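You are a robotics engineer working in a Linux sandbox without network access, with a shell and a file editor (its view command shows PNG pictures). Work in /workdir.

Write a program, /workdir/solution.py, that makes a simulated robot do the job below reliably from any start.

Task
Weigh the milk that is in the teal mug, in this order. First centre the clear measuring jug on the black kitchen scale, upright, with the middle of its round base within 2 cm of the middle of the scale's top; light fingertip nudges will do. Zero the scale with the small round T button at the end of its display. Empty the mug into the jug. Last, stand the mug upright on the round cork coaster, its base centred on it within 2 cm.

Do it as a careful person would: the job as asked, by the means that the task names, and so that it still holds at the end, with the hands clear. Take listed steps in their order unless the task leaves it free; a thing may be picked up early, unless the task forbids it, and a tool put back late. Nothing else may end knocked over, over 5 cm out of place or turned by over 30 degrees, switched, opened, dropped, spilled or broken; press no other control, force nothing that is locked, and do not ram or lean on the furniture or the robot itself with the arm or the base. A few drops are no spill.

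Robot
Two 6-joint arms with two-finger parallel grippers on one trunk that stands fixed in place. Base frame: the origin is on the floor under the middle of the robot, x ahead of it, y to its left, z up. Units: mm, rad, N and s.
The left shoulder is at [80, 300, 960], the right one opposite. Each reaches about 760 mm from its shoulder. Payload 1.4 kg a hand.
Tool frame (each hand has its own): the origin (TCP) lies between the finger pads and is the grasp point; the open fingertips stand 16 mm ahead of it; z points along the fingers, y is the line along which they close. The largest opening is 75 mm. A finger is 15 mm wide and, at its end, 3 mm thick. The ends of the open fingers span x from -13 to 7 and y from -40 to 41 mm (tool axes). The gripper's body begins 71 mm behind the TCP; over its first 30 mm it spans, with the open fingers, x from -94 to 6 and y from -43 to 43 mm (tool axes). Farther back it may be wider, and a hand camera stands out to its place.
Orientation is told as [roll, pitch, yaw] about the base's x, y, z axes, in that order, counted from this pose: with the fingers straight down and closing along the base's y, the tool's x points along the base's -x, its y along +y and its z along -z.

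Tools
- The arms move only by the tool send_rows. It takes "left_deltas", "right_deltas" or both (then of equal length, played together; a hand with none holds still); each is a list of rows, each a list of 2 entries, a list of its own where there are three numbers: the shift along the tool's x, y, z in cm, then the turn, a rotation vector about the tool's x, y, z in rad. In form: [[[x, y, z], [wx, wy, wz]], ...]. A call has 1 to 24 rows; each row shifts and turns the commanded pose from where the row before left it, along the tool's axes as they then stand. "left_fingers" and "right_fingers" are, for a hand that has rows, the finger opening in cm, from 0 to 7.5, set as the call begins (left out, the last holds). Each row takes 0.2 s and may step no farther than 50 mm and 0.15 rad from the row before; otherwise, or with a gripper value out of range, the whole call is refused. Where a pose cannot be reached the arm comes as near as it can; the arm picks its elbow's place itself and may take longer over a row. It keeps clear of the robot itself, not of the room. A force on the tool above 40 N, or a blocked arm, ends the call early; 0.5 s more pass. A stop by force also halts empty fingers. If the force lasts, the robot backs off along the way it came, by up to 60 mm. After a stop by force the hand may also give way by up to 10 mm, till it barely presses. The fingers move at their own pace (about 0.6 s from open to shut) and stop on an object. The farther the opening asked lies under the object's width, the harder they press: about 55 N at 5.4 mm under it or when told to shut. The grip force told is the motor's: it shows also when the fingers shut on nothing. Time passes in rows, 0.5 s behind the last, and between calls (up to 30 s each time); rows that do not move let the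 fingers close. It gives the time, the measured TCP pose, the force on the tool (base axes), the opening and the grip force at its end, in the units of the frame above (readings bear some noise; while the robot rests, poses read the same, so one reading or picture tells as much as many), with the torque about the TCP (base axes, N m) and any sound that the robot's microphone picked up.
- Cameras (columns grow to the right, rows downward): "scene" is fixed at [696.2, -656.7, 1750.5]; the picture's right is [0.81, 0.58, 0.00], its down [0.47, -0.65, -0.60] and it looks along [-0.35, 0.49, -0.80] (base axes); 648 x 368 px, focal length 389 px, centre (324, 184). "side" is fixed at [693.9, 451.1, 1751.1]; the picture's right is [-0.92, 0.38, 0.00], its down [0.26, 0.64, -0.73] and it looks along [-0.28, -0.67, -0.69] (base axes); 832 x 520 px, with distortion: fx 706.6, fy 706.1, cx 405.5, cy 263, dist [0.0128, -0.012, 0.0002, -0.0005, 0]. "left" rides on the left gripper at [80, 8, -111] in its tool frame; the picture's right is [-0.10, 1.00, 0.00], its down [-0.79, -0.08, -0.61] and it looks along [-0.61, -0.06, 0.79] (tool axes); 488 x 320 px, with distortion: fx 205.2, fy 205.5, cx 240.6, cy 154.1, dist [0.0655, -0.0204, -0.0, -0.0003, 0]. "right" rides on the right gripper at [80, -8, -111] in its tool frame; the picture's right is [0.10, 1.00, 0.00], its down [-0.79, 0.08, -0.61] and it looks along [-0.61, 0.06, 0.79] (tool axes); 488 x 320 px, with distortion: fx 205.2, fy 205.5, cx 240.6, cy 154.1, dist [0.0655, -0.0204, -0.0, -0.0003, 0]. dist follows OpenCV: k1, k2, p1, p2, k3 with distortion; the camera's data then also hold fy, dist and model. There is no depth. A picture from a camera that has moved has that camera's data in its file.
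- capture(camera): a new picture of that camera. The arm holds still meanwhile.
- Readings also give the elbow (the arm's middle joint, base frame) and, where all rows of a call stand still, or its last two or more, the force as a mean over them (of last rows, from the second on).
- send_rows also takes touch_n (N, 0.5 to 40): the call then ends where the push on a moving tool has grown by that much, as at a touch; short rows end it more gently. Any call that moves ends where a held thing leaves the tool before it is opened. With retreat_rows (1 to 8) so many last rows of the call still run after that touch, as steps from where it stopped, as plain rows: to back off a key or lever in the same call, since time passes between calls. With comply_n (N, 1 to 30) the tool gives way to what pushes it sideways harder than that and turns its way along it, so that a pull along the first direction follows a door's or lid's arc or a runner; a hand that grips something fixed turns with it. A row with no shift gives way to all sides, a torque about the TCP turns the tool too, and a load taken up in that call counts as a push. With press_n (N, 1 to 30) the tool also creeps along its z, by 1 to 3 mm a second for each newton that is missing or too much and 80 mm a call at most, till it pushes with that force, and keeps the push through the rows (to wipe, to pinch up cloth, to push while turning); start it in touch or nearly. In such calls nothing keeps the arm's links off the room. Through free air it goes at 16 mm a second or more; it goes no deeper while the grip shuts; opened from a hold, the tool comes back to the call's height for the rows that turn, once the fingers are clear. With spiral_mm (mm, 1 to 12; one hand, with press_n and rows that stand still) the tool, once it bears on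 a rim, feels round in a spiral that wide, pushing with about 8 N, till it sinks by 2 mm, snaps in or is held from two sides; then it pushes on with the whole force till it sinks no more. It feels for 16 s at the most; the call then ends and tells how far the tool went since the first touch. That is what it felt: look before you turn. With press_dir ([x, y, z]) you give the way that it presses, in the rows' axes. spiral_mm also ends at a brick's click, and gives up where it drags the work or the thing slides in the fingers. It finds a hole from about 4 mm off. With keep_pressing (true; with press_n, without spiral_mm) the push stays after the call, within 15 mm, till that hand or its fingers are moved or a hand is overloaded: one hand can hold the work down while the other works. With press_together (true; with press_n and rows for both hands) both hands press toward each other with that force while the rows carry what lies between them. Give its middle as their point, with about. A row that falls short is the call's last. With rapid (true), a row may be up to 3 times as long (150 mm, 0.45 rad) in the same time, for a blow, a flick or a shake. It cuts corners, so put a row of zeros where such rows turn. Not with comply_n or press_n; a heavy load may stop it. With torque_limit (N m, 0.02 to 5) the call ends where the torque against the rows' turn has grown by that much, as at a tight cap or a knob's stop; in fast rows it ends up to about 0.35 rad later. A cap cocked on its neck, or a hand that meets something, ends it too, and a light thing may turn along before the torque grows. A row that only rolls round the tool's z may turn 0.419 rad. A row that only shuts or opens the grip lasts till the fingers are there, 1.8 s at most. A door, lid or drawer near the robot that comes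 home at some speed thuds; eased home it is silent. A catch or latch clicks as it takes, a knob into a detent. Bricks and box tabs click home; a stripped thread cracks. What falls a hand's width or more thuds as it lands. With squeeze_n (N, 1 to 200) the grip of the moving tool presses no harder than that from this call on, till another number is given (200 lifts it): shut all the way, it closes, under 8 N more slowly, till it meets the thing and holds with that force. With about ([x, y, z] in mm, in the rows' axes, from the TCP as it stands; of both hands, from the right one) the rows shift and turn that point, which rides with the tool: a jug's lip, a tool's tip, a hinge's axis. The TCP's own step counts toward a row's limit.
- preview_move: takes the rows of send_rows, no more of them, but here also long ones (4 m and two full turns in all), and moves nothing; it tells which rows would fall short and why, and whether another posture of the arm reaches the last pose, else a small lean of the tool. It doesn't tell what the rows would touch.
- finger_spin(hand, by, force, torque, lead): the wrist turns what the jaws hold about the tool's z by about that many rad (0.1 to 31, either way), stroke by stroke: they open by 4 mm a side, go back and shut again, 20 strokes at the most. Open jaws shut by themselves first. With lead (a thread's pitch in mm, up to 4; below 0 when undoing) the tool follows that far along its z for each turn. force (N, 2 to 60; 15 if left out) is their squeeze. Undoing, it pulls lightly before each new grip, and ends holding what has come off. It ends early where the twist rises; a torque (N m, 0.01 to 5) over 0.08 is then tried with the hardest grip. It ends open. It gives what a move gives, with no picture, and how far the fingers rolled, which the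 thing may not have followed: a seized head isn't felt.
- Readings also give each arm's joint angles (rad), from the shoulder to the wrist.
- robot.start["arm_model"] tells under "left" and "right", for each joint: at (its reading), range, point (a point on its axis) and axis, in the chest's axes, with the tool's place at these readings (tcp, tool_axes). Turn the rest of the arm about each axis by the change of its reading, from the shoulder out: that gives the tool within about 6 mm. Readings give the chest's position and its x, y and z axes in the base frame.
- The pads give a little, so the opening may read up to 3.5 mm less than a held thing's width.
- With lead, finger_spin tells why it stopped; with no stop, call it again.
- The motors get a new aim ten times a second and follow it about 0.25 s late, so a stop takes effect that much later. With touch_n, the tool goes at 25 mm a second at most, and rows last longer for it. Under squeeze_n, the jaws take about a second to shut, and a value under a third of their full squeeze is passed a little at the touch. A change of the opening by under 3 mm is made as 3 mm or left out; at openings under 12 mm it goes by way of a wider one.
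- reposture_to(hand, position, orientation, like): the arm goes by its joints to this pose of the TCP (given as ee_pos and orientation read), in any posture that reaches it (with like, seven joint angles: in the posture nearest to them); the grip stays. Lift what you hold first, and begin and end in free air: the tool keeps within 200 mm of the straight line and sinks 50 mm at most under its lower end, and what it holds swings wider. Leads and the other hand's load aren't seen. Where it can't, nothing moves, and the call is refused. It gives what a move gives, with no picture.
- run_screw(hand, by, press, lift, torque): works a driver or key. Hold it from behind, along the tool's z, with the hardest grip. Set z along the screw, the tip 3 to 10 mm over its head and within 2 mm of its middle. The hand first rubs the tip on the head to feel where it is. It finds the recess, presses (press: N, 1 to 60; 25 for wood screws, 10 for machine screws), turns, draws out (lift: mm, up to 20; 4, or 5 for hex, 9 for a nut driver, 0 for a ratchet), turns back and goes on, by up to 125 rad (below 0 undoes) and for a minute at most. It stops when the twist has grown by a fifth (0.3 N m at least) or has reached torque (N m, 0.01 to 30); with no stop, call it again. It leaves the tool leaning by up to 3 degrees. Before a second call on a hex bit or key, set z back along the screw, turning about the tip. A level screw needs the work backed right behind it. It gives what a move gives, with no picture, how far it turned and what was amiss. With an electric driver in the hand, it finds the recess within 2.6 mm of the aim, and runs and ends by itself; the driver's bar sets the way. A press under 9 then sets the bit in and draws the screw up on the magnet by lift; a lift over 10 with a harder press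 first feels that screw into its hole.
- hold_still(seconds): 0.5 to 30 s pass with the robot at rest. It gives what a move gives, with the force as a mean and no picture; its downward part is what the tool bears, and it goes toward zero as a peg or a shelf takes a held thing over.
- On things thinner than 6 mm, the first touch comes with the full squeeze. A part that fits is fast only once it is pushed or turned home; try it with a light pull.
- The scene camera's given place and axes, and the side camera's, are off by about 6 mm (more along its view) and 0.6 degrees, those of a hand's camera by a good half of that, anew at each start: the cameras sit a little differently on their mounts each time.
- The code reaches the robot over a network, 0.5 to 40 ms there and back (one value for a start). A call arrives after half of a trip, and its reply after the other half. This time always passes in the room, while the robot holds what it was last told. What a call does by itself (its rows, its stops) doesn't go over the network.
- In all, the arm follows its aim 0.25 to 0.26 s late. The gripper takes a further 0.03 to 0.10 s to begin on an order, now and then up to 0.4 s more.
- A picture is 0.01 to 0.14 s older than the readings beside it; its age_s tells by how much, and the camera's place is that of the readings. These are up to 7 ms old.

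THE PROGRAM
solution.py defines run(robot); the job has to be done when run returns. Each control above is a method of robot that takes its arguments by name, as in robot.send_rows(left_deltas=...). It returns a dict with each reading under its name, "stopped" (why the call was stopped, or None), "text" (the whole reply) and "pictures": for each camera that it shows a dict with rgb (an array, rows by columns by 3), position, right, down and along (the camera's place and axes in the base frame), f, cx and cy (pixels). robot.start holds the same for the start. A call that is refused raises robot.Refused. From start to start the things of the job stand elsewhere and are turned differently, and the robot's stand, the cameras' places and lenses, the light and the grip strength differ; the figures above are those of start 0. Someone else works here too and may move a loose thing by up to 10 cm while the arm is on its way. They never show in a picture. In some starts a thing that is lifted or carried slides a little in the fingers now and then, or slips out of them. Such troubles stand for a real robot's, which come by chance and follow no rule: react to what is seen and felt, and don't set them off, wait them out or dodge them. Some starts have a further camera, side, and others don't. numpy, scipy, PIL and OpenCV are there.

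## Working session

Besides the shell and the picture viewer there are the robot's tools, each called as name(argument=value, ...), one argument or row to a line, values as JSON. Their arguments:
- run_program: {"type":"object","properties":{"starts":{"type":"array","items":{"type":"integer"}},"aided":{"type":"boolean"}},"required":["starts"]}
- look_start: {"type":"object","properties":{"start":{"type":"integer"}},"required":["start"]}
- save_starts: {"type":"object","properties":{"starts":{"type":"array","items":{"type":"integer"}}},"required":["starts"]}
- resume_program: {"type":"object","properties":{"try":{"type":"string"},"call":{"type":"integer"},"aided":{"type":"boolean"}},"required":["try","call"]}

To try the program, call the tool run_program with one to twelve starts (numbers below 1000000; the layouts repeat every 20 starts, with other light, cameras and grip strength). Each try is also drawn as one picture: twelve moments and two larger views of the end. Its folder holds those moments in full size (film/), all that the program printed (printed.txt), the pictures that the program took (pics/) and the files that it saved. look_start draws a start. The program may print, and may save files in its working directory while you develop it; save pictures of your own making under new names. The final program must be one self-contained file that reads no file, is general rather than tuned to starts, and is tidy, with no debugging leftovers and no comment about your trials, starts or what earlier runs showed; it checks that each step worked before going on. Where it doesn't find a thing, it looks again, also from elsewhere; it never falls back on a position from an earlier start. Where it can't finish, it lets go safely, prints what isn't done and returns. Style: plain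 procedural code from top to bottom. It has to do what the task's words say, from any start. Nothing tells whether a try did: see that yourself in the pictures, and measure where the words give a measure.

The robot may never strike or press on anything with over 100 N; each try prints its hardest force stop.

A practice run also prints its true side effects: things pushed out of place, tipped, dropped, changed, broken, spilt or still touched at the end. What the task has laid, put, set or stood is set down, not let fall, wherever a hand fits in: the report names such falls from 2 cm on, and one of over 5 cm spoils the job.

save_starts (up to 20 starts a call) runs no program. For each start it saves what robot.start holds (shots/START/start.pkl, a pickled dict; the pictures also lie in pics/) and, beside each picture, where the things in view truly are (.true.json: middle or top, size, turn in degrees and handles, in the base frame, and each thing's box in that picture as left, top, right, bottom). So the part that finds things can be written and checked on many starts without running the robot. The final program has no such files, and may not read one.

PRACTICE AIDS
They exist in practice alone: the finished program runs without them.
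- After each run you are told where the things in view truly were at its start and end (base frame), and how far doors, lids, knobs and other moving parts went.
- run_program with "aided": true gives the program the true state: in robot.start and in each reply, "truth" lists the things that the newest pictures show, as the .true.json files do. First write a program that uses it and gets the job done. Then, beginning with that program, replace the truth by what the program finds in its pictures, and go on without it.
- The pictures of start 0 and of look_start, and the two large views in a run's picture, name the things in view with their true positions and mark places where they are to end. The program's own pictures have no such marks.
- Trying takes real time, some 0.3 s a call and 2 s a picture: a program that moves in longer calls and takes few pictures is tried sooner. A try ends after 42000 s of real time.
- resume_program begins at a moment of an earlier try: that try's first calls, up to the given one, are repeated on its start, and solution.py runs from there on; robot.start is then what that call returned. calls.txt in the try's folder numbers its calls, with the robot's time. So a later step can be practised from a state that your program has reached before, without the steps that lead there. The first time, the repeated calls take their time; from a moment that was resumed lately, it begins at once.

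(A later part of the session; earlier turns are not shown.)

```bash
cd /workdir/dev && cat parts/c_find.py parts/c_jug.py parts/c_mug.py devlog.py; cat lg.sh
```

```text
# ---------------------------------------------------------------- finding things
# A pose is [x, y, yaw, height error, tilt about x, tilt about y]. The last three stand for the
# error in the camera's own pose, which turns about view["pivot"].

def placed(view, pose, points):
    """Points of a thing with this pose, or with each of many poses, where the view's camera data put them."""
    pose = np.asarray(pose, float)
    tilt = rotation(np.radians(pose[..., [4, 5, 5]]) * [1, 1, 0]).swapaxes(-1, -2)
    turn = rotation(np.radians(pose[..., 2:3]) * UP).swapaxes(-1, -2)
    origin = pose[..., None, [0, 1, 3]] + UP * COUNTER - view["pivot"]
    moved = (np.reshape(points, (-1, 3)) @ turn + origin) @ tilt + view["pivot"]
    return moved.reshape(pose.shape[:-1] + np.shape(points))


def frame_of(view, pose):
    """The origin and axes of a thing with this pose."""
    return placed(view, pose, np.zeros(3)), rotation(np.radians([pose[4], pose[5], 0])) @ about_z(pose[2])


def seen_from(view, pose):
    return reframe(view, *frame_of(view, pose))


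def fit_pose(view, pieces, guess, tint, contrast, reaches, shift=40, turn=0.01):
    """Refines a pose until these pieces of the thing's outline lie on edges."""
    height, tilt = view["slack"]
    return fit_edges(view, lambda pose: placed(view, pose, pieces), guess, np.r_[guess[:3], 0, 0, 0],
                     [shift, shift, turn, height, tilt, tilt], tint, contrast, reaches)


def climb(view, score, guess, shift, turn, start=1.0):
    """The pose near this guess that scores best, by drawing ever closer samples round the best ones."""
    spread = np.array([shift, shift, turn, view["slack"][0], view["slack"][1], view["slack"][1]])
    draw, centre, scatter = np.random.default_rng(0), np.zeros(6), np.diag([1, 1, 1, start, start ** 2, start ** 2])
    for _ in range(10):
        tries = draw.multivariate_normal(centre, scatter, 400)
        merit = score(guess + tries * spread) - 0.005 * ((tries + guess / spread)[:, 3:] ** 2).sum(1)
        best = tries[np.argsort(-merit)[:40]]
        centre, scatter = best.mean(0), 1.4 * np.cov(best.T)
    return guess + centre * spread, merit.max()


def search_area(near, reach, step):
    """Grid lines over the counter: round a place, or over all that the arms can reach."""
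    if near is None:
        return np.arange(320.0, 830, step), np.arange(-680.0, 420, step)
    return [c + np.arange(-reach, reach + 1.0, step) for c in near[:2]]


def peaks_of(places, votes, count, apart):
    """The best places that lie well apart from one another."""
    votes, best = votes.copy(), []
    for _ in range(count):
        best.append(places[np.argmax(votes)])
        votes[np.linalg.norm((places - best[-1])[:, :3], axis=1) < apart] = -9
    return best


def box_outline(centre, half, corner, step):
    """A rounded rectangle on the scale's top, anticlockwise."""
    middles = np.array([(1, 1), (-1, 1), (-1, -1), (1, -1)]) * (np.array(half) - corner) + centre
    corners = [np.r_[middle, SCALE_TOP] + corner * level(90 * i + a) for i, middle in enumerate(middles)
               for a in ((0, 30, 60, 90) if corner else (0,))]
    return segments(corners, step, closed=True)


def scale_outline(camera):
    """The edges of the scale and of its display as seen from this point, and the tint outside each."""
    plate, display = box_outline((0, 0), SCALE_HALF, SCALE_CORNER, 9), box_outline(DISPLAY, DISPLAY_HALF, 0, 4.5)
    outward = np.cross(plate[:, 1] - plate[:, 0], UP)
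    plate[((camera - plate[:, 0]) * outward).sum(1) > 0, :, 2] -= SCALE_SLAB
    return np.vstack([plate, display]), np.array([WOOD] * len(plate) + [-LIGHT] * len(display))


def scale_votes(view, poses, detail=2):
    """For a scale with each of these poses: dark and grey within it, wood round it, a bright display, sharp edges."""
    def mean_on(image, centre, half, corner, margins, step):
        points = np.vstack([box_outline(centre, np.add(half, m), corner, step).mean(1) for m in margins])
        return sample(image * view["free"], project(view, placed(view, poses, points))).mean(1)

    def edges_on(pieces, tint, half):
        return edge_votes(view, placed(view, poses, pieces), tint, 30, half).mean(1)

    bright = np.clip(np.log((view["light"] + 20) / 125), -0.6, 0.6)
    wood = np.clip(view["wood"] / view["woodiness"] / 0.25 - 2, -1, 1) / 2
    counter = wood + 0.4 * np.minimum(bright, 0)
    votes = (mean_on(counter, (0, 0), SCALE_HALF, SCALE_CORNER, (7, 16), 40)
             - mean_on(counter, (0, 0), SCALE_HALF, SCALE_CORNER, (-5, -14, -45), 40))
    if detail:
        votes += 0.7 * (mean_on(bright - np.maximum(wood, 0), DISPLAY, DISPLAY_HALF, 0, (-2, -5), 12)
                        - mean_on(bright, DISPLAY, DISPLAY_HALF, 0, (3, 7), 12))
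        votes += edges_on(box_outline((0, 0), SCALE_HALF, SCALE_CORNER, 25), None, 2.5)
    if detail > 1:
        display = np.vstack([segments(side, np.linalg.norm(side[1] - side[0]) / 4) for side in box_outline(DISPLAY, DISPLAY_HALF, 0, 99)])
        votes = 0.4 * votes + 0.8 * edges_on(display, -LIGHT, 1.5) \
            + 0.4 * edges_on(arc(BUTTON - UP, BUTTON_R, 8), None, 1.5)
    return votes


def find_scale(view, near=None):
    """The scale's pose, a grey plate on wood with a bright display at one end, and how well it fits."""
    tilts = np.unique(np.round(view["slack"][1] * np.array([-1.0, 0, 1])))
    poses = lattice(*search_area(near, 120, 15), np.arange(-90.0, 90, 15), [0.0], [0.0], tilts)
    rough = [climb(view, lambda tries: scale_votes(view, tries, 1), guess + [0, 0, flip, 0, 0, 0], 12, 8)
             for guess in peaks_of(poses, scale_votes(view, poses, 0), 4, 40) for flip in (0, 180)]
    best = [pose for pose, _ in sorted(rough, key=lambda c: -c[1])[:2]]
    best += [climb(view, lambda tries: scale_votes(view, tries), pose, 7, 2, 0.4)[0] for pose in best]
    return max((fit_scale(view, pose) for pose in best), key=lambda fit: fit[1])


def fit_scale(view, guess):
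    pieces, tints = scale_outline(seen_from(view, guess)["position"])
    pose, found = fit_pose(view, pieces, guess, tints, 12, (3, 2), turn=10)
    support = (found[tints[:, 0] > 0].mean() + found[tints[:, 0] < 0].mean()) / 2
    return pose, (support + scale_votes(view, pose[None])[0] / 1.6) / 2


def digits_shown(view):
    """How many digits the display shows, by the width of its writing; 0 if it cannot be read."""
    spots = lattice(DISPLAY[0] + np.arange(-6, 7), np.arange(-27, 28), [SCALE_TOP])
    light = sample(view["light"], project(view, spots)).reshape(13, -1)
    ink = np.flatnonzero((light < 0.8 * cv2.morphologyEx(light, cv2.MORPH_CLOSE, np.ones((1, 11)))).any(0))
    return max(0, round((np.ptp(ink) - 19) / 9)) if len(ink) else 0


def band_edges(pieces, camera, half_width):
    """Both edges of a strip along these pieces, as the camera sees it, with the strip on their left."""
    side = np.cross(pieces.mean(-2) - camera, pieces[..., 1, :] - pieces[..., 0, :])
    side /= np.linalg.norm(side, axis=-1, keepdims=True)
    shift = (side * half_width(side)[..., None])[..., None, :]
    return np.concatenate([pieces + shift, (pieces - shift)[..., ::-1, :]], -3)


def jug_outline(camera):
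    """The jug's foot and its two sides as seen from this point of its frame, with the plastic on their left."""
    facing, distance = azimuth(camera), np.hypot(*camera[:2])
    flare = (JUG_RIM_R - JUG_BASE_R) / JUG_H
    half = np.degrees(np.arccos(np.clip((JUG_BASE_R + flare * camera[2]) / distance, 0, 0.9)))
    left, right = ([JUG_BASE_R * level(a) + UP * 5, JUG_RIM_R * level(a) + UP * JUG_H] for a in (facing - half, facing + half))
    return arc(UP * 2.5, JUG_BASE_R, 24, facing - half, facing + half), np.vstack([segments(left[::-1], 10), segments(right, 10)])


def jug_votes(view, spots):
    """For a jug at each of these spots: lighter within its foot than before it, and a dark line up each side."""
    foot, sides = jug_outline(view["position"] - spots.mean(0))
    middle, _, normal = piece_frames(view, spots[:, None, None] + foot)
    step, clear = colour_step(view, middle, -1.3 * normal)
    lighter = step @ LIGHT * clear
    middle, _, normal = piece_frames(view, spots[:, None, None] + sides)
    inside, line, outside = (sample(view["light"], middle + offset * normal) for offset in (-1.8, 0, 1.8))
    darker = (np.minimum(inside, outside) - line) * colour_step(view, middle, 2 * normal)[1]
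    return ((lighter / (np.abs(lighter) + 6)).mean(1) + (darker / (np.abs(darker) + 4)).mean(1)) / 2


def find_jug(view, near, reach):
    """The middle of the jug's base, for a view in the scale's frame, and its votes."""
    spots = lattice(*search_area(near, reach, 2.5), [SCALE_TOP])
    cells = np.unique(spots // 60, axis=0, return_inverse=True)[1].ravel()
    votes = np.zeros(len(spots))
    for cell in range(cells.max() + 1):
        votes[cells == cell] = jug_votes(view, spots[cells == cell])
    fits = []
    for spot in peaks_of(spots, votes, 3, 15):
        close = spot + lattice(*[np.arange(-3.0, 3.1, 0.75)] * 2, [0.0])
        votes = jug_votes(view, close)
        fits.append((close[np.argmax(votes)], votes.max()))
    state["rival"] = sorted(fit[1] for fit in fits)[1]  #DEV
    return max(fits, key=lambda fit: fit[1])


def jug_handle_votes(view, spot):
    """For each turn of the jug, 0 to 359 degrees, how well its handle fits the view."""
    line = segments(JUG_HANDLE, 5)
    outward = level(np.arange(360.0))[:, None]
    pieces = spot + line[..., :1] * outward[:, None] + line[..., 1:] * UP
    edges = band_edges(pieces, view["position"], lambda side: np.hypot(4.7, 9.5 * (side * np.cross(UP, outward)).sum(-1)))
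    apart = np.ones_like(view["free"])
    for a, b in np.clip(project(view, spot + np.vstack(jug_outline(view["position"] - spot))), -2000, 2000).round().astype(int):
        cv2.line(apart, a, b, 0, 2)
    middle, _, normal = piece_frames(view, edges)
    step, clear = colour_step(view, middle, -1.3 * normal)
    haze = step @ HAZE * clear * sample(apart, middle)
    return (haze / (np.abs(haze) + 4)).reshape(360, 2, -1).min(1).mean(1)


def mug_outline(camera):
    """The edges of the mug's teal wall as seen from this point of the mug's frame."""
    facing, radius = azimuth(camera), MUG_R - 0.8
    half = np.degrees(np.arccos(min(0.9, radius / np.hypot(*camera[:2]))))
    left, right = radius * level(facing - half), radius * level(facing + half)
    steep = np.clip(camera[2] / np.linalg.norm(camera - MUG_R * level(facing)), 0, 1)
    foot = arc(UP * 5 * (1 - np.sqrt(1 - steep ** 2)), radius - 5 * (1 - steep), 14, facing - 0.8 * half, facing + 0.8 * half)
    rim = arc(UP * MUG_H, radius - (1.5 if camera[2] > MUG_H else 1), 14, facing + 0.8 * half, facing - 0.8 * half)
    return np.vstack([segments([left + UP * 90, left + UP * 12], 5), foot,
                      segments([right + UP * 12, right + UP * 90], 5), rim])


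def mug_votes(view, spots):
    """For a mug at each of these spots: the share of teal on its wall, and just outside it."""
    toward = view["position"] - spots
    facing = azimuth(toward)[:, None]
    half = np.degrees(np.arccos(np.minimum(0.9, MUG_R / np.hypot(toward[:, :1], toward[:, 1:2]))))
    wall = [[a, MUG_R, z] for a in (-0.7, -0.35, 0, 0.35, 0.7) for z in (10, 35, 60, 88)]
    around = [[a, MUG_R + 6, z] for a in (-1, 1) for z in (12, 40, 60, 85)]
    around += [[a, r, z] for a in (-0.6, -0.2, 0.2, 0.6) for r, z in ((MUG_R, -7), (MUG_R - 8, MUG_H + 6))]
    teal = (view["teal"] - 0.4) * view["free"]
    shares = []
    for part in (np.array(wall), np.array(around)):
        points = spots[:, None] + part[:, 1:2] * level(facing + half * part[:, 0]) + part[:, 2:] * UP
        shares.append(sample(teal, project(view, points)).mean(1) + 0.4)
    return shares


def find_mug(view, near=None, reach=150):
    """The mug's pose, without its turn: a teal wall with no teal round it."""
    spots = lattice(*search_area(near, reach, 7), COUNTER + view["slack"][1] * np.arange(-6.0, 7, 2))
    for step in (3, 0):
        inside, outside = mug_votes(view, spots)
        best = spots[np.argmax(inside - outside - 0.001 * np.abs(spots[:, 2] - COUNTER))]
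        spots = best + step * lattice(*[np.arange(-4.0, 5)] * 3) * [1, 1, min(1, view["slack"][1])]
    return fit_mug(view, [best[0], best[1], 0, best[2] - COUNTER, 0, 0])


def fit_mug(view, pose, shift=40):
    for tint, reach in ((-TEAL, 5), (None, 4), (None, 2)):
        pose, found = fit_pose(view, mug_outline(seen_from(view, pose)["position"]), pose, tint, 15, [reach], shift)
    inside, outside = mug_votes(seen_from(view, pose), np.zeros((1, 3)))
    return pose, found.mean(), (inside - outside)[0]


def handle_votes(view):
    """For each turn of the mug, 0 to 359 degrees, how much teal lies where its handle would stick out."""
    line = segments(MUG_HANDLE, 4).mean(1)
    points = line[:, :1] * level(np.arange(360.0))[:, None] + line[:, 1:] * UP
    wall = np.vstack([arc(UP * z, MUG_R + 4, 24)[:, 0] for z in (0, MUG_H + 2)])
    beside = view["free"].copy()
    cv2.fillConvexPoly(beside, cv2.convexHull(np.clip(project(view, wall), -2000, 2000).astype(np.int32)), 0)
    width = view["focal"][0] * 3 / np.linalg.norm(view["position"])
    teal = cv2.GaussianBlur(view["teal"], (0, 0), max(0.5, width)) - 0.25
    return sample(teal * beside, project(view, points)).mean(1)


def clean_edges(view, pieces, half):
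    """From 0 to 1, how well the pieces lie on a single edge that runs their way, unlike the wood's stripes."""
    middle, _, normal = piece_frames(view, pieces)
    step, clear = colour_step(view, middle, half * normal)
    along = colour_step(view, middle, half * normal[..., ::-1] * [1, -1])[0]
    within = colour_step(view, middle - (2 * half + 0.5) * normal, half * normal)[0]
    edge = clear * np.maximum(step_size(step, None) - 0.7 * (step_size(along, None) + step_size(within, None)), 0)
    return (edge / (edge + 3 * half)).mean(-1)


def without_mug(view):
    return dict(view, free=view["free"] * cv2.erode((view["teal"] < 0.3).astype(np.float32), np.ones((5, 5))))


def coaster_votes(view, poses, half):
    """For a coaster with each of these poses: a clean edge round its top, which is plain and warm-coloured."""
    disc = np.vstack([arc(UP * COASTER_H, radius, count)[:, 0] for radius, count in ((11, 4), (24, 9), (36, 15))])
    plain = sample(view["plain"], project(view, placed(view, poses, disc))).mean(1)
    return clean_edges(view, placed(view, poses, arc(UP * COASTER_H, COASTER_R - 1, 28)), half) + plain - 0.5


def coaster_under(views):
    """Where the coaster's middle lies under a standing mug, for views in the mug's frame, and its best votes."""
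    spots, votes = lattice(*search_area((0, 0), 45, 1.5), [-1.0]), []
    for view in views:
        facing = azimuth(view["position"])
        pieces = np.vstack([arc((0, 0, 0), COASTER_R - 1, 22, facing - 110, facing + 110),
                            arc(-UP * (COASTER_H - 1), COASTER_R, 14, facing - 70, facing + 70)])
        votes.append(clean_edges(without_mug(view), spots[:, None, None] + pieces, 1.2))
    best = np.argmax(np.square(votes).sum(0))
    log("   votes", np.array(votes)[:, best] * 10)  #DEV
    return spots[best], np.max(votes, 0)[best]


def find_coaster(view, near, reach, taken):
    """The coaster's pose and its votes. Places that other things take up are left out."""
    slopes = [cv2.Sobel(view["colour"], -1, *order, scale=0.3) for order in ((1, 0), (0, 1))]
    slope = np.sqrt((np.array(slopes) ** 2).sum(0).mean(-1))
    view = without_mug(view)
    view["plain"] = view["free"] * (view["wood"] > 0.45 * view["woodiness"]) * (0.5 - slope / (slope + 12))
    spots = lattice(*search_area(near, reach, 4))
    for place, size in taken:
        spots = spots[np.linalg.norm(spots - place[:2], axis=1) > size]
    across = level(azimuth(view["axes"][2]) + 90)[:2]
    errors = [(0, 0)] if view["slack"][0] < 2 else lattice([-10, 0, 10], [-5, -2.5, 0, 2.5, 5])
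    rough = []
    for height, tilt in errors:
        poses = np.c_[spots, np.tile([0, height, *tilt * across], (len(spots), 1))]
        rough += peaks_of(poses, coaster_votes(view, poses, 2 if len(errors) > 1 else 1.3), 4, 25)
    fits = [climb(view, lambda tries: coaster_votes(view, tries, 1.3), guess, 6, 0.01, 0.6)
            for guess in peaks_of(np.array(rough), coaster_votes(view, np.array(rough), 2), 4, 25)]
    state["rival"] = max([fit[1] for fit in fits if np.linalg.norm((fit[0] - max(fits, key=lambda fit: fit[1])[0])[:2]) > 40] + [0])  #DEV
    return max(fits, key=lambda fit: fit[1])
# exec'd into the development build only
import pickle as _pk, os as _os
np.set_printoptions(precision=1,suppress=True,linewidth=200)
_dev={'truth':{},'shots':[],'tag':'','n':0}
def log(*a):
    with open('log.txt','a') as f: print(*[round(float(x),2) if isinstance(x,(float,np.floating)) else x for x in a],file=f)
def tag(t):
    _dev['tag']=t; log('##',t,'call',_dev['n'])
    strip=lambda x:{k:strip(v) for k,v in x.items() if k not in('view','robot','pictures')} if isinstance(x,dict) else x
    _pk.dump(strip(state),open('state%d.pkl'%_dev['n'],'wb'))
def dev_restore(robot,run,n):
    state.update(_pk.load(open('/workdir/runs/%s/state%d.pkl'%(run,n),'rb'))); state['robot']=robot; _dev['n']=n; dev_begin(robot)
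def dev_reply(control,arguments,reply):
    _dev['n']+=1
    for t in reply.get('truth') or []: _dev['truth'][t['name']]=t
    if control=='capture':
        cam=arguments['camera']; p=dict(reply['pictures'][cam])
        p.update(tag=_dev['tag'],cam=cam,read={k:v for k,v in state['reading'].items() if k.startswith(('left_','right_','clock'))},truth=dict(_dev['truth']),mount=dict(state['mount']))
        _dev['shots'].append(p); _pk.dump(_dev['shots'],open('shots.pkl','wb')); log('   shot',len(_dev['shots'])-1,cam)
    x=[(k,reply[k]) for k in reply if 'out of reach' in k or 'sound' in k or 'hear' in k]
    if reply.get('stopped') or x: log('   !!',reply.get('stopped'),x)
def dev_move(h,way):
    p,R=tool(h); r=state['reading']
    log('  %3d %5.1f %s'%(_dev['n'],r['clock'],h[0]),p,'e',p-way[-1][0],np.degrees(rotation_vector(R@way[-1][1].T)),'F',r[h+'_contact_force'],'g',r[h+'_finger_gap'],r[h+'_grip_force'])
def true(n):
    t=_dev['truth'].get(n)
    if t is None: return None
    c=np.array(t['centre'],float); c[2]=t['foot_top_z'][0]
    c-={'mug':19.5,'measuring jug':15}.get(n,0)*level(t['yaw'])
    return c,t['yaw'],t['tilt']
def dev_begin(robot):
    for t in robot.start.get('truth') or []: _dev['truth'][t['name']]=t
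def dev_seen(name,origin,pose,score):
    t=true({'scale':'kitchen scale'}.get(name,name))
    log('   see',name,pose,score,'-true',t and origin-t[0])
def dev_jug():
    a,b=true('measuring jug'),true('kitchen scale')
    return a and b and ((a[0]-b[0])[:2],a[1],a[2])
def dev_lip(lip):
    o,A=held_mug(); L=o+A@(MUG_R*level(180+lip)+MUG_H*UP); t=_dev['truth'].get('mug'); j=true('measuring jug')
    if t and j:
        e=t['centre']-(o+A@[19.5,0,47.5]); log('      true lip',L+e-j[0]-JUG_H*UP,'tilt',t['tilt'],'true-believed',e,'jug true-believed',j[0]-state['things']['jug']['origin'])
#!/bin/bash
# brief log of a run
grep -v "shot\|miss\|travel 0 0\|^ *[0-9]* *[0-9.]* [lr] " /workdir/runs/$1/log.txt | sed 's/array//g; s/  */ /g' | cut -c1-140
```

```bash
cd /workdir && ls runs | tail -20; grep -n "take mug" runs/024_start63/log.txt | head; sed -n '/take mug/,$p' runs/024_start63/log.txt | cut -c1-220 | head -110
```

```text
017_start58
018_start60
018_start62
018_start63
018_start66
018_start68
018_start73
018_start75
018_start79
019_start62
020_start62
021_start66
022_start68
023_start63
024_start62
024_start63
024_start66
024_start70
024_start71
024_start77
81:## take mug call 42
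106:## take mug call 55
155:## take mug call 80
211:## take mug call 109
281:## take mug call 147
304:## take mug call 157
339:## take mug call 173
372:## take mug call 187
421:## take mug call 209
484:## take mug call 242
## take mug call 42
   travel 0 0
   43  61.7 r [ 408.6 -312.7 1049.8] e [-0.4  1.1 -1.1] [-0.3  0.5  0.5] F [5.2, 0.7, 3.2] g 74.7 0.1
   shot 19 right
   see mug [ 531.4 -323.8    0.    -5.1   -1.4   -0.7] 0.78 -true [ 0.  -6.6 -3.3]
   handle 91 0.48 expected None
   mug yaw 91.0 true (array([ 533. , -320.5,  920. ]), 90.0, 0)
## turn mug call 44
   plan -40.0 -1 42 80.0
   travel 0 0
   45  63.9 r [ 437.  -248.4 1046.9] e [-0.9 -1.2 -0.5] [ 0.4 -0.1  0.3] F [-3.3, -3.1, -3.2] g 74.7 0.0
   shot 20 right
   see mug [ 531.3 -320.5    0.     1.1   -2.6   -0.5] 0.83 -true [-0.7 -5.6  5.2]
   handle 92 0.56 expected 91.0
   mug yaw 92.0 true (array([ 533. , -320.5,  920. ]), 90.0, 0)
   47  65.7 r [ 505.3 -350.2 1058.5] e [-4.3  1.1 -1.4] [-0.2  0.5 -0.3] F [-3.4, 0.3, -2.1] g 35.7 0.1
   48  66.4 r [ 510.2 -351.1 1061.4] e [-3.7  1.2  0.1] [-0.2  0.4 -0.1] F [-2.3, 0.8, 0.6] g 35.7 0.0
   49  67.7 r [ 509.6 -350.7 1012. ] e [ 0.   0.6 -2.9] [-0.1  0.6  0.1] F [5.4, 0.8, 3.1] g 35.7 0.1
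   50  69.8 r [ 511.2 -348.7 1012.2] e [0. 0. 0.] [0. 0. 0.] F [3.1, 0.2, 0.5] g 6.6 44.0
   51  75.1 r [ 554.5 -349.8 1013.5] e [-2.  -1.  -6.6] [-0.4  0.7 -0.3] F [-6.8, 2.9, -5.5] g 6.6 43.6
   turned (array([ 533.8, -324. ,  917. ]), 165.0, 4)
   52  77.1 r [ 554.7 -348.7 1013.3] e [0. 0. 0.] [0. 0. 0.] F [0.3, 0.1, 0.3] g 35.4 0.1
   53  78.0 r [ 554.6 -349.1 1049.3] e [  1.    0.5 -10. ] [-0.2  0.9  0.3] F [5.8, -0.3, 0.8] g 35.4 0.1
   54  78.7 r [ 553.7 -349.5 1060.2] e [ 1.2  0.6 -9.2] [-0.5  0.9  0.2] F [-0.6, 1.3, -2.4] g 35.4 0.0
   55  79.8 r [ 478.3 -411.8 1055.3] e [ 3.9 -1.1 -4. ] [-0.2  0.4 -0.2] F [3.9, -1.8, -0.9] g 35.4 0.0
## take mug call 55
   travel 0 0
   56  81.5 r [ 410.7 -320.9 1057.4] e [ 2.4 -1.6  1.6] [ 0.1 -0.3  0.2] F [0.2, -2.4, 0.6] g 74.4 0.1
   shot 21 right
   see mug [ 529.4 -329.1    0.    -4.8   -1.4   -1.4] 0.78 -true [-3.  -5.7 -1.6]
   handle 0 0.0 expected 172.0
   shot 22 side
   handle 165 0.53 expected 172.0
   mug yaw 165.0 true (array([ 535.9, -326.7,  920. ]), 166.0, 0)
   travel 0 0
   59  83.1 r [ 410.  -300.3  998.4] e [ 0.6 -0.9 -0.5] [0.1 0.5 0.2] F [6.2, 0.8, 2.5] g 74.4 0.0
   shot 23 right
   see mug [ 536.6 -330.     0.    -3.    -2.1   -0.2] 0.78 -true [ 0.9 -6.3 -1.5]
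   handle 0 0.0 expected 165.0
   shot 24 side
   handle 165 0.57 expected 165.0
   mug yaw 165.0 true (array([ 535.9, -326.7,  920. ]), 166.0, 0)
   62  84.3 r [ 436.3 -301.5  979.2] e [-1.3  1.9  2. ] [0.6 0.  0.4] F [-1.3, 0.7, 1.1] g 49.5 0.2
   63  85.0 r [ 437.6 -303.4  977.6] e [-1.2  1.9  2.3] [ 0.4 -0.1  0.6] F [-1.8, -0.8, 1.1] g 49.5 0.1
   64  86.1 r [ 475.4 -315.   969.5] e [-5.4  0.9 -3.7] [-0.1  0.6 -0.2] F [-5.6, 1.2, -1.6] g 49.5 0.1
   65  86.8 r [ 483. -316.  975.] e [-3.2  0.9 -2. ] [-0.2  0.3 -0.1] F [-2.1, 1.5, 1.4] g 49.5 0.1
   at handle (array([ 535.9, -326.7,  920. ]), 166.0, 0)
   66  88.1 r [ 483.8 -315.5  975.4] e [0. 0. 0.] [0. 0. 0.] F [-2.2, 1.1, 0.1] g 9.9 52.0
   67  89.0 r [ 479.5 -315.7  979. ] e [ -6.6   1.8 -50.9] [1.  4.7 0.5] F [0.4, 1.3, -6.5] g 9.9 51.9
   shot 25 right
   hold 0.48 0.38 tcp [53.7 -0.6 50.6] pitch 21.7 30.0 (array([ 532. , -327.4,  919. ]), 167.0, 2)
   69  90.0 r [ 476.6 -316.2  998.9] e [ -9.5   1.3 -31. ] [0.4 4.6 0.5] F [1.4, -0.3, -1.6] g 10.8 51.9
   shot 26 right
   hold 0.68 0.51 tcp [51.2 -0.8 72.7] pitch 28.61 21.7 (array([ 527. , -328.4,  919. ]), 167.0, 4)
   71  90.9 r [ 476.6 -316.6  998.7] e [0. 0. 0.] [0. 0. 0.] F [-1.2, -0.5, -2.1] g 10.5 52.1
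   shot 27 right
   hold 0.72 0.52 tcp [50.9 -0.8 74.5] pitch 28.61 28.61 (array([ 527. , -328.4,  919. ]), 167.0, 4)
   73  91.7 r [ 476.9 -313.9  999.1] e [-15.8   2.2 -26.1] [0.6 5.7 1.1] F [-4.1, -0.7, -3.3] g 10.5 52.2
      miss [10.8 -0.6  9.3] [ 4.  -7.4 -4.1] sag [  0.   0.   6.   0. -12.   0.]
   74  92.4 r [ 484.1 -316.5  999. ] e [-18.7   0.3 -35.8] [0.  7.8 1. ] F [-2.1, -0.3, -3.5] g 10.5 51.7
      miss [3.6 2.  9.4] [ 4.4 -6.4  0.3] sag [  7.9   2.1   8.8   4.  -19.4  -4.1]
   75  93.1 r [ 485.8 -315.3 1001.6] e [-19.7  -0.4 -43.1] [-0.5  9.2  1. ] F [2.2, -0.7, -3.7] g 10.5 51.8
      miss [1.9 0.8 6.8] [ 3.2 -4.1 -0. ] sag [  7.8   2.8  12.7   8.4 -25.8  -3.7]
   76  93.8 r [ 486.9 -316.  1003.6] e [-19.9  -1.8 -48.2] [-0.8  9.9  0.7] F [2.9, 1.2, -5.1] g 10.5 52.0
      miss [0.8 1.5 4.8] [ 1.9 -2.1  1.2] sag [  7.4   2.8  15.9  11.5 -30.   -3.8]
   over (array([ 537.8, -330. ,  925. ]), 165.0, 3) (array([ 434., -539.,  920.]), -17.0, 0)
   77  96.7 r [ 488.4 -314.5  992.3] e [0.6 0.7 3.8] [ 0.1 -1.2  0. ] F [-3.8, -0.5, -1.4] g 10.5 51.8
   on (array([ 540.8, -328. ,  920. ]), 165.0, 0)
   78  98.0 r [ 488.  -314.7  991.7] e [0. 0. 0.] [0. 0. 0.] F [-2.4, 0.0, -1.0] g 49.5 0.1
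   79  99.7 r [ 411.1 -291.2 1028.9] e [-0.5 -0.6 -4.6] [0.  0.4 0.3] F [0.6, -1.8, -3.3] g 49.5 0.1
   left (array([ 540.8, -328. ,  920. ]), 165.0, 0)
   shot 28 left
   see scale [ 554.4 -104.6   -1.1    1.2    1.8   -0. ] 0.93 -true [ 4.5  0.5 -2.3]
   see jug [ 1.8  0.8 18. ] 0.5 0.35 true (array([0.8, 2.1]), 97.0, 0) digits 0
## take mug call 80
   travel 0 0
   81 102.8 r [ 411.4 -322.6 1052. ] e [-1.5  1.8  2.8] [ 0.1 -0.5 -0.6] F [-3.8, 0.9, -5.9] g 74.7 0.0
   shot 29 right
   see mug [ 535.5 -331.5    0.    -5.4   -1.2   -0.7] 0.83 -true [-3.7 -6.3 -3.7]
   handle 0 0.0 expected 163.72
   shot 30 side
   handle 164 0.55 expected 163.72
   mug yaw 164.0 true (array([ 540.8, -328. ,  920. ]), 165.0, 0)
   travel 0 0
   84 104.2 r [ 416.4 -299.6 1000.4] e [ 2.1 -0.5  3.7] [-0.2  0.2  0.1] F [2.6, -1.4, 2.9] g 74.7 0.0
   shot 31 right
   see mug [ 540.2 -331.1    0.    -3.2   -1.7   -1.4] 0.78 -true [ 1.3 -5.4  0.7]
   handle 0 0.0 expected 164.0
   shot 32 side
   handle 164 0.57 expected 164.0
   mug yaw 164.0 true (array([ 540.8, -328. ,  920. ]), 165.0, 0)
   87 105.8 r [ 442.3 -300.6  985.9] e [0.2 2.4 7.5] [ 0.4 -0.6  0.1] F [-0.2, -0.2, 2.5] g 49.5 0.0
   88 106.5 r [ 443.  -302.8  979.2] e [1.2 2.6 8.4] [ 0.5 -0.6  0.1] F [0.7, 1.3, 2.8] g 49.5 0.0
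   89 107.6 r [ 481.5 -315.1  976. ] e [-3.7  0.8  1.6] [-0.1  0.3 -0.3] F [-4.9, 0.4, -2.5] g 49.5 0.0
   90 108.3 r [ 484.6 -316.2  974. ] e [-4.3  0.6  1.3] [ 0.   0.6 -0.2] F [-4.1, 0.4, -0.8] g 49.5 0.1
   at handle (array([ 540.8, -328. ,  920. ]), 165.0, 0)
   91 110.0 r [ 486.4 -315.7  975.7] e [0. 0. 0.] [0. 0. 0.] F [-3.3, 0.1, -0.5] g 9.9 52.3
   92 110.9 r [ 483.6 -314.7  980. ] e [ -6.7   2.8 -51.1] [1.  5.  0.2] F [4.2, 0.4, -4.4] g 9.9 52.0
   shot 33 right
   hold 0.57 0.45 tcp [55.1  0.2 58.4] pitch 29.29 30.0 (array([ 536.9, -328.7,  919. ]), 166.0, 2)
   94 111.9 r [ 474.1 -316.2  984.3] e [-16.2   1.3 -46.8] [0.5 7.8 0.4] F [-3.3, 0.2, -8.3] g 9.9 52.2
   shot 34 right
   hold 0.65 0.5 tcp [54.1 -0.  59.1] pitch 31.14 31.14 (array([ 526.9, -329.7,  918. ]), 166.0, 5)
   96 112.7 r [ 478.9 -316.2 1008.4] e [-11.4   1.3 -22.7] [0.3 5.4 0.4] F [-2.0, -0.2, -5.3] g 10.8 52.0
   shot 35 right
   hold 0.75 0.48 tcp [50.8 -0.8 71.7] pitch 24.01 29.29 (array([ 524.8, -330. ,  918. ]), 165.0, 11)
      miss [6.3 0.3 6. ] [ 4.4 -6.2 -1.6] sag [  0.   0.   6.   0. -12.   0.]
   98 113.5 r [ 479.3 -316.3 1008.4] e [-16.7   1.  -28.9] [-0.3  7.3  0.6] F [-3.1, -1.3, -4.4] g 10.5 51.9
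   shot 36 right
   hold 0.75 0.46 tcp [51.6 -0.5 74.6] pitch 20.94 24.01 (array([ 524.8, -330. ,  918. ]), 165.0, 11)
```

```bash
cd /workdir && sed -n '175,300p' runs/024_start63/log.txt | grep -v shot | cut -c1-170
```

```text
   90 108.3 r [ 484.6 -316.2  974. ] e [-4.3  0.6  1.3] [ 0.   0.6 -0.2] F [-4.1, 0.4, -0.8] g 49.5 0.1
   at handle (array([ 540.8, -328. ,  920. ]), 165.0, 0)
   91 110.0 r [ 486.4 -315.7  975.7] e [0. 0. 0.] [0. 0. 0.] F [-3.3, 0.1, -0.5] g 9.9 52.3
   92 110.9 r [ 483.6 -314.7  980. ] e [ -6.7   2.8 -51.1] [1.  5.  0.2] F [4.2, 0.4, -4.4] g 9.9 52.0
   hold 0.57 0.45 tcp [55.1  0.2 58.4] pitch 29.29 30.0 (array([ 536.9, -328.7,  919. ]), 166.0, 2)
   94 111.9 r [ 474.1 -316.2  984.3] e [-16.2   1.3 -46.8] [0.5 7.8 0.4] F [-3.3, 0.2, -8.3] g 9.9 52.2
   hold 0.65 0.5 tcp [54.1 -0.  59.1] pitch 31.14 31.14 (array([ 526.9, -329.7,  918. ]), 166.0, 5)
   96 112.7 r [ 478.9 -316.2 1008.4] e [-11.4   1.3 -22.7] [0.3 5.4 0.4] F [-2.0, -0.2, -5.3] g 10.8 52.0
   hold 0.75 0.48 tcp [50.8 -0.8 71.7] pitch 24.01 29.29 (array([ 524.8, -330. ,  918. ]), 165.0, 11)
      miss [6.3 0.3 6. ] [ 4.4 -6.2 -1.6] sag [  0.   0.   6.   0. -12.   0.]
   98 113.5 r [ 479.3 -316.3 1008.4] e [-16.7   1.  -28.9] [-0.3  7.3  0.6] F [-3.1, -1.3, -4.4] g 10.5 51.9
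   hold 0.75 0.46 tcp [51.6 -0.5 74.6] pitch 20.94 24.01 (array([ 524.8, -330. ,  918. ]), 165.0, 11)
  100 114.4 r [ 479.3 -316.3 1008.4] e [0. 0. 0.] [0. 0. 0.] F [-2.2, -0.6, -2.7] g 10.5 52.1
   hold 0.77 0.46 tcp [51.3 -0.5 74.7] pitch 21.2 21.2 (array([ 524.8, -330. ,  918. ]), 165.0, 11)
  102 115.4 r [ 485.5 -316.1  998.9] e [-13.7   0.6 -36.8] [-0.1  8.8  0.4] F [5.9, 0.2, -3.0] g 10.5 51.6
      miss [ 5.5  0.8 12.8] [  5.4 -10.9   0.1] sag [  3.2   0.5   6.5   4.4 -18.2  -1.6]
  103 116.2 r [ 490.1 -315.8 1007. ] e [-13.    0.2 -42. ] [-0.6  9.3  0.5] F [5.2, 0.2, -1.9] g 10.5 52.3
      miss [0.9 0.5 4.7] [ 2.  -1.3 -0.2] sag [  4.4   0.5   9.2   9.7 -29.1  -1.5]
  104 116.9 r [ 490.1 -316.2 1007.8] e [-13.7  -0.6 -46. ] [-1.   9.7  0.4] F [0.9, -0.4, -7.3] g 10.5 52.0
      miss [0.9 0.9 3.9] [ 1.8 -0.9  0. ] sag [  4.8   0.7  12.6  11.7 -30.5  -1.7]
  105 117.6 r [ 490.5 -315.7 1010.3] e [-14.1  -0.9 -47.4] [-1.3  9.6  0.4] F [0.9, 0.4, -6.3] g 10.5 52.3
      miss [0.5 0.4 1.4] [0.8 0.8 0.2] sag [  5.3   1.1  15.6  13.5 -31.4  -1.7]
   over (array([ 541.7, -332.4,  936. ]), 164.0, 1) (array([ 434., -539.,  920.]), -17.0, 0)
  106 120.5 r [ 488.8 -315.4  992.1] e [-2.7  0.5  0.4] [ 0.2  0.2 -0.2] F [-2.4, -0.8, -0.4] g 10.5 51.8
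   on (array([ 539.7, -331.4,  920. ]), 164.0, 1)
  107 122.3 r [ 488.7 -315.6  991.9] e [0. 0. 0.] [0. 0. 0.] F [-0.2, 0.2, 0.2] g 49.5 0.1
  108 124.0 r [ 414.6 -292.  1036.4] e [-0.6 -0.1 -0.3] [-0.1  0.2  0.1] F [0.5, -1.2, -3.0] g 49.5 0.0
   left (array([ 539.8, -332. ,  920. ]), 165.0, 0)
   see scale [ 555.  -104.5   -1.1    0.6    1.7   -0.1] 0.92 -true [ 5.2  0.3 -2.6]
   see jug [ 1.8  0.8 18. ] 0.48 0.36 true (array([0.8, 2.1]), 97.0, 0) digits 1
## take mug call 109
   travel 0 0
  110 127.3 r [ 417.3 -322.6 1054.7] e [-0.9  2.3  3.3] [ 0.3 -0.8 -0.6] F [-3.6, 1.6, -4.5] g 74.7 0.0
   see mug [ 533.2 -334.2    0.    -5.2   -1.8   -1.2] 0.77 -true [-3.8 -6.4 -2.4]
   handle 0 0.0 expected 162.91
   handle 164 0.54 expected 162.91
   mug yaw 164.0 true (array([ 539.8, -332. ,  920. ]), 165.0, 0)
   travel 0 0
  113 128.8 r [ 414.8 -302.6 1003. ] e [1.6 0.6 4.9] [ 0.2 -0.2 -0.2] F [5.4, 0.9, 2.6] g 74.7 0.0
   see mug [ 539.4 -335.5    0.    -3.    -1.7   -1.7] 0.83 -true [ 2.  -6.   1.7]
   handle 0 0.0 expected 164.0
   handle 164 0.58 expected 164.0
   mug yaw 164.0 true (array([ 539.8, -332. ,  920. ]), 165.0, 0)
  116 129.9 r [ 442.4 -304.   987.6] e [0.9 3.5 8.6] [ 0.6 -1.1  0. ] F [0.5, 1.7, 4.4] g 49.5 0.1
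  117 130.6 r [ 442.2 -307.5  978.5] e [1.7 3.6 8.1] [ 0.7 -0.9 -0.2] F [-0.3, 0.1, 1.7] g 49.5 0.0
  118 131.9 r [ 481.7 -318.9  976.3] e [-2.9  1.5  1.3] [-0.1  0.4 -0.6] F [-7.7, 0.7, -2.1] g 49.5 0.0
  119 132.6 r [ 486.4 -320.4  978.8] e [-1.1  1.6  5.1] [ 0.4 -0.4 -0.4] F [-2.4, 0.7, 1.2] g 49.5 0.1
  120 133.3 r [ 486.3 -321.   977.5] e [0.6 1.  7.6] [ 0.3 -1.  -0.5] F [-1.6, -0.1, 1.5] g 49.5 0.1
  121 134.1 r [ 485.7 -319.5  975.6] e [1.8 2.  8.3] [ 0.4 -1.1 -0.1] F [0.0, -0.2, 2.9] g 49.5 0.0
   at handle (array([ 539.8, -332. ,  920. ]), 165.0, 0)
  122 135.4 r [ 485.7 -319.9  975.5] e [0. 0. 0.] [0. 0. 0.] F [-0.6, -0.5, 0.3] g 9.9 52.2
  123 136.3 r [ 483.6 -319.3  978. ] e [ -6.1   2.7 -53.7] [0.8 4.3 0.4] F [0.6, -1.4, -4.9] g 9.9 52.8
   hold 0.55 0.4 tcp [55.3  0.6 54.1] pitch 24.79 30.0 (array([ 536. , -332.4,  920. ]), 167.0, 1)
  125 137.3 r [ 475.7 -319.6  981.2] e [-14.    2.4 -50.5] [0.6 7.1 0.4] F [-1.0, -0.4, -8.0] g 9.9 52.0
   hold 0.62 0.48 tcp [54.   0.8 58.5] pitch 30.98 30.98 (array([ 529. , -333.4,  919. ]), 167.0, 3)
  127 138.2 r [ 471.4 -322.2  991.6] e [-18.3  -0.2 -40.1] [ 0.1  8.3 -0. ] F [1.3, 0.4, -7.6] g 9.9 51.8
   hold 0.65 0.42 tcp [51.7  0.4 59.2] pitch 29.17 29.17 (array([ 521.9, -334.7,  922. ]), 166.0, 7)
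      miss [13.2  1.8 23.4] [  7.8 -16.   -0.1] sag [  0.   0.   6.   0. -12.   0.]
  129 139.4 r [ 478.4 -320.6 1005.9] e [-22.3  -0.2 -50.3] [-0.6 10.9  0. ] F [4.6, -0.6, -3.9] g 9.9 52.0
   hold 0.68 0.41 tcp [52.5  0.4 57.4] pitch 26.65 29.17 (array([ 528.9, -334.7,  940. ]), 166.0, 5)
  131 140.2 r [ 481.1 -320.4 1009.7] e [-19.6  -0.  -46.5] [-0.4  9.9  0.2] F [-2.6, -0.3, -7.6] g 9.9 51.7
   hold 0.7 0.4 tcp [52.9  0.5 57.6] pitch 26.45 26.45 (array([ 531.9, -333.7,  946. ]), 166.0, 4)
      miss [ 3.5 -0.   5.3] [ 3.4 -4.6 -0.6] sag [  4.4   0.4  15.6   7.8 -28.   -0.1]
   lifted (array([ 531.9, -333.7,  946. ]), 166.0, 4)
## pour call 132
   see scale [ 555.2 -104.5   -1.    -0.1    1.6   -0.2] 0.93 -true [ 5.7  0.  -2.8]
   see jug [ 2.5  0.  18. ] 0.51 0.37 true (array([0.8, 2.1]), 97.0, 0) digits 1
   pour 1.25 [37.5 50.  90. ]
   travel 0 40
  134 143.3 r [ 483.3 -320.5 1036.7] e [ -29.6  -74.9 -162.3] [ -6.5   9.6 -65.7] F [-4.1, -0.8, -9.9] g 9.9 52.0
   hold 0.67 0.45 tcp [54.   0.8 56.5] pitch 25.4 25.4 (array([ 534.9, -333.7,  974. ]), 166.0, 3)
  136 144.4 r [ 485.4 -312.9 1058.3] e [ -27.5  -67.3 -140.7] [ -6.4  10.1 -61. ] F [-3.0, 1.5, -10.2] g 9.9 52.1
   hold 0.52 0.48 tcp [58.3  1.2 56.6] pitch 23.91 25.4 (array([ 537.3, -320.1,  995. ]), 171.0, 4)
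  138 145.3 r [ 488.8 -302.7 1078.9] e [ -24.1  -57.1 -120.1] [ -5.2   9.9 -52. ] F [0.1, 1.2, -6.9] g 9.9 51.9
   hold 0.58 0.5 tcp [60.  -0.8 60.5] pitch 28.42 23.91 (array([ 540.5, -301. , 1015. ]), 180.0, 4)
  140 146.3 r [ 489.5 -292.6 1107.6] e [-23.4 -47.  -91.4] [ -4.    9.  -43.1] F [-6.7, 2.0, -9.8] g 9.9 51.7
   hold 0.65 0.58 tcp [59.9  0.3 60.3] pitch 27.52 27.52 (array([ 540.3, -281.9, 1046. ]), -171.0, 4)
   !! stopped in row 2 (right hand): the held thing left the tool; the commanded pose is now the measured one [('heard', 'thud')]
  142 147.4 r [ 502.5 -281.4 1164.8] e [-10.4 -35.8 -34.2] [ -0.8   2.1 -33.5] F [1.9, -0.1, 1.4] g 0.0 40.6
  143 148.3 r [ 502.3 -280.8 1164.5] e [0. 0. 0.] [0. 0. 0.] F [0.4, 0.4, 0.5] g 0.0 40.3
  144 149.5 r [ 502.3 -280.7 1164.5] e [0. 0. 0.] [0. 0. 0.] F [-2.5, 1.3, -1.7] g 39.9 0.0
  145 150.6 r [ 502.2 -281.6 1203.8] e [ 0.8 -0.6 -6.2] [-0.3  0.8  0.1] F [1.9, -0.3, -1.0] g 39.9 0.0
  146 151.7 r [ 408.3 -310.  1212.5] e [2.5 0.3 2.5] [-0.1 -0.6 -0.1] F [3.8, 1.1, 4.1] g 39.9 0.0
   see scale [ 557.4 -106.2   -0.7    1.9    2.5    0.4] 0.79 -true [ 6.3  1.  -4.3]
   see jug [ 0.8  1.  18. ] 0.5 0.32 true (array([0.8, 2.1]), 97.0, 0) digits 2
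## take mug call 147
   travel 0 0
  148 155.5 r [ 441.9 -270.7 1054.1] e [ 0.3 -1.5  3.4] [-0.1 -0.7  0.2] F [-4.6, -1.6, -4.5] g 75.0 0.2
   see mug [ 509.4 -242.6   -0.     3.3   -1.2   -4.5] 0.47 -true [-22.9  -7.3  26.4]
   travel 0 0
  150 156.8 r [ 400.1 -261.6 1061.7] e [ 4.  -1.5  2.7] [ 0.1 -0.8 -0.1] F [4.7, -1.6, 3.7] g 75.0 0.2
   see mug [ 512.8 -232.8   -0.    -2.6   -6.3   -4.8] 0.42 -true [-17.6 -10.2  23.1]
   handle 61 0.03 expected 197.06
   mug yaw 197.0 true (array([ 542.3, -238.1,  902. ]), 112.0, 89)
   travel 0 0
  154 158.4 r [ 402.8 -285.6 1007.7] e [0.4 0.1 2.1] [-0.2  0.1 -0.1] F [4.0, 1.9, 3.6] g 75.0 0.1
   see mug [ 615.5 -198.7   -0.    -5.9    1.6    6.6] 0.47 -true [61.1 42.3 -9.4]
   travel 0 0
  156 159.7 r [ 477.  -235.6  970.1] e [-4.1 -2.5 -3. ] [-0.2  0.5  0.2] F [-5.5, -1.7, -0.9] g 75.0 0.0
```

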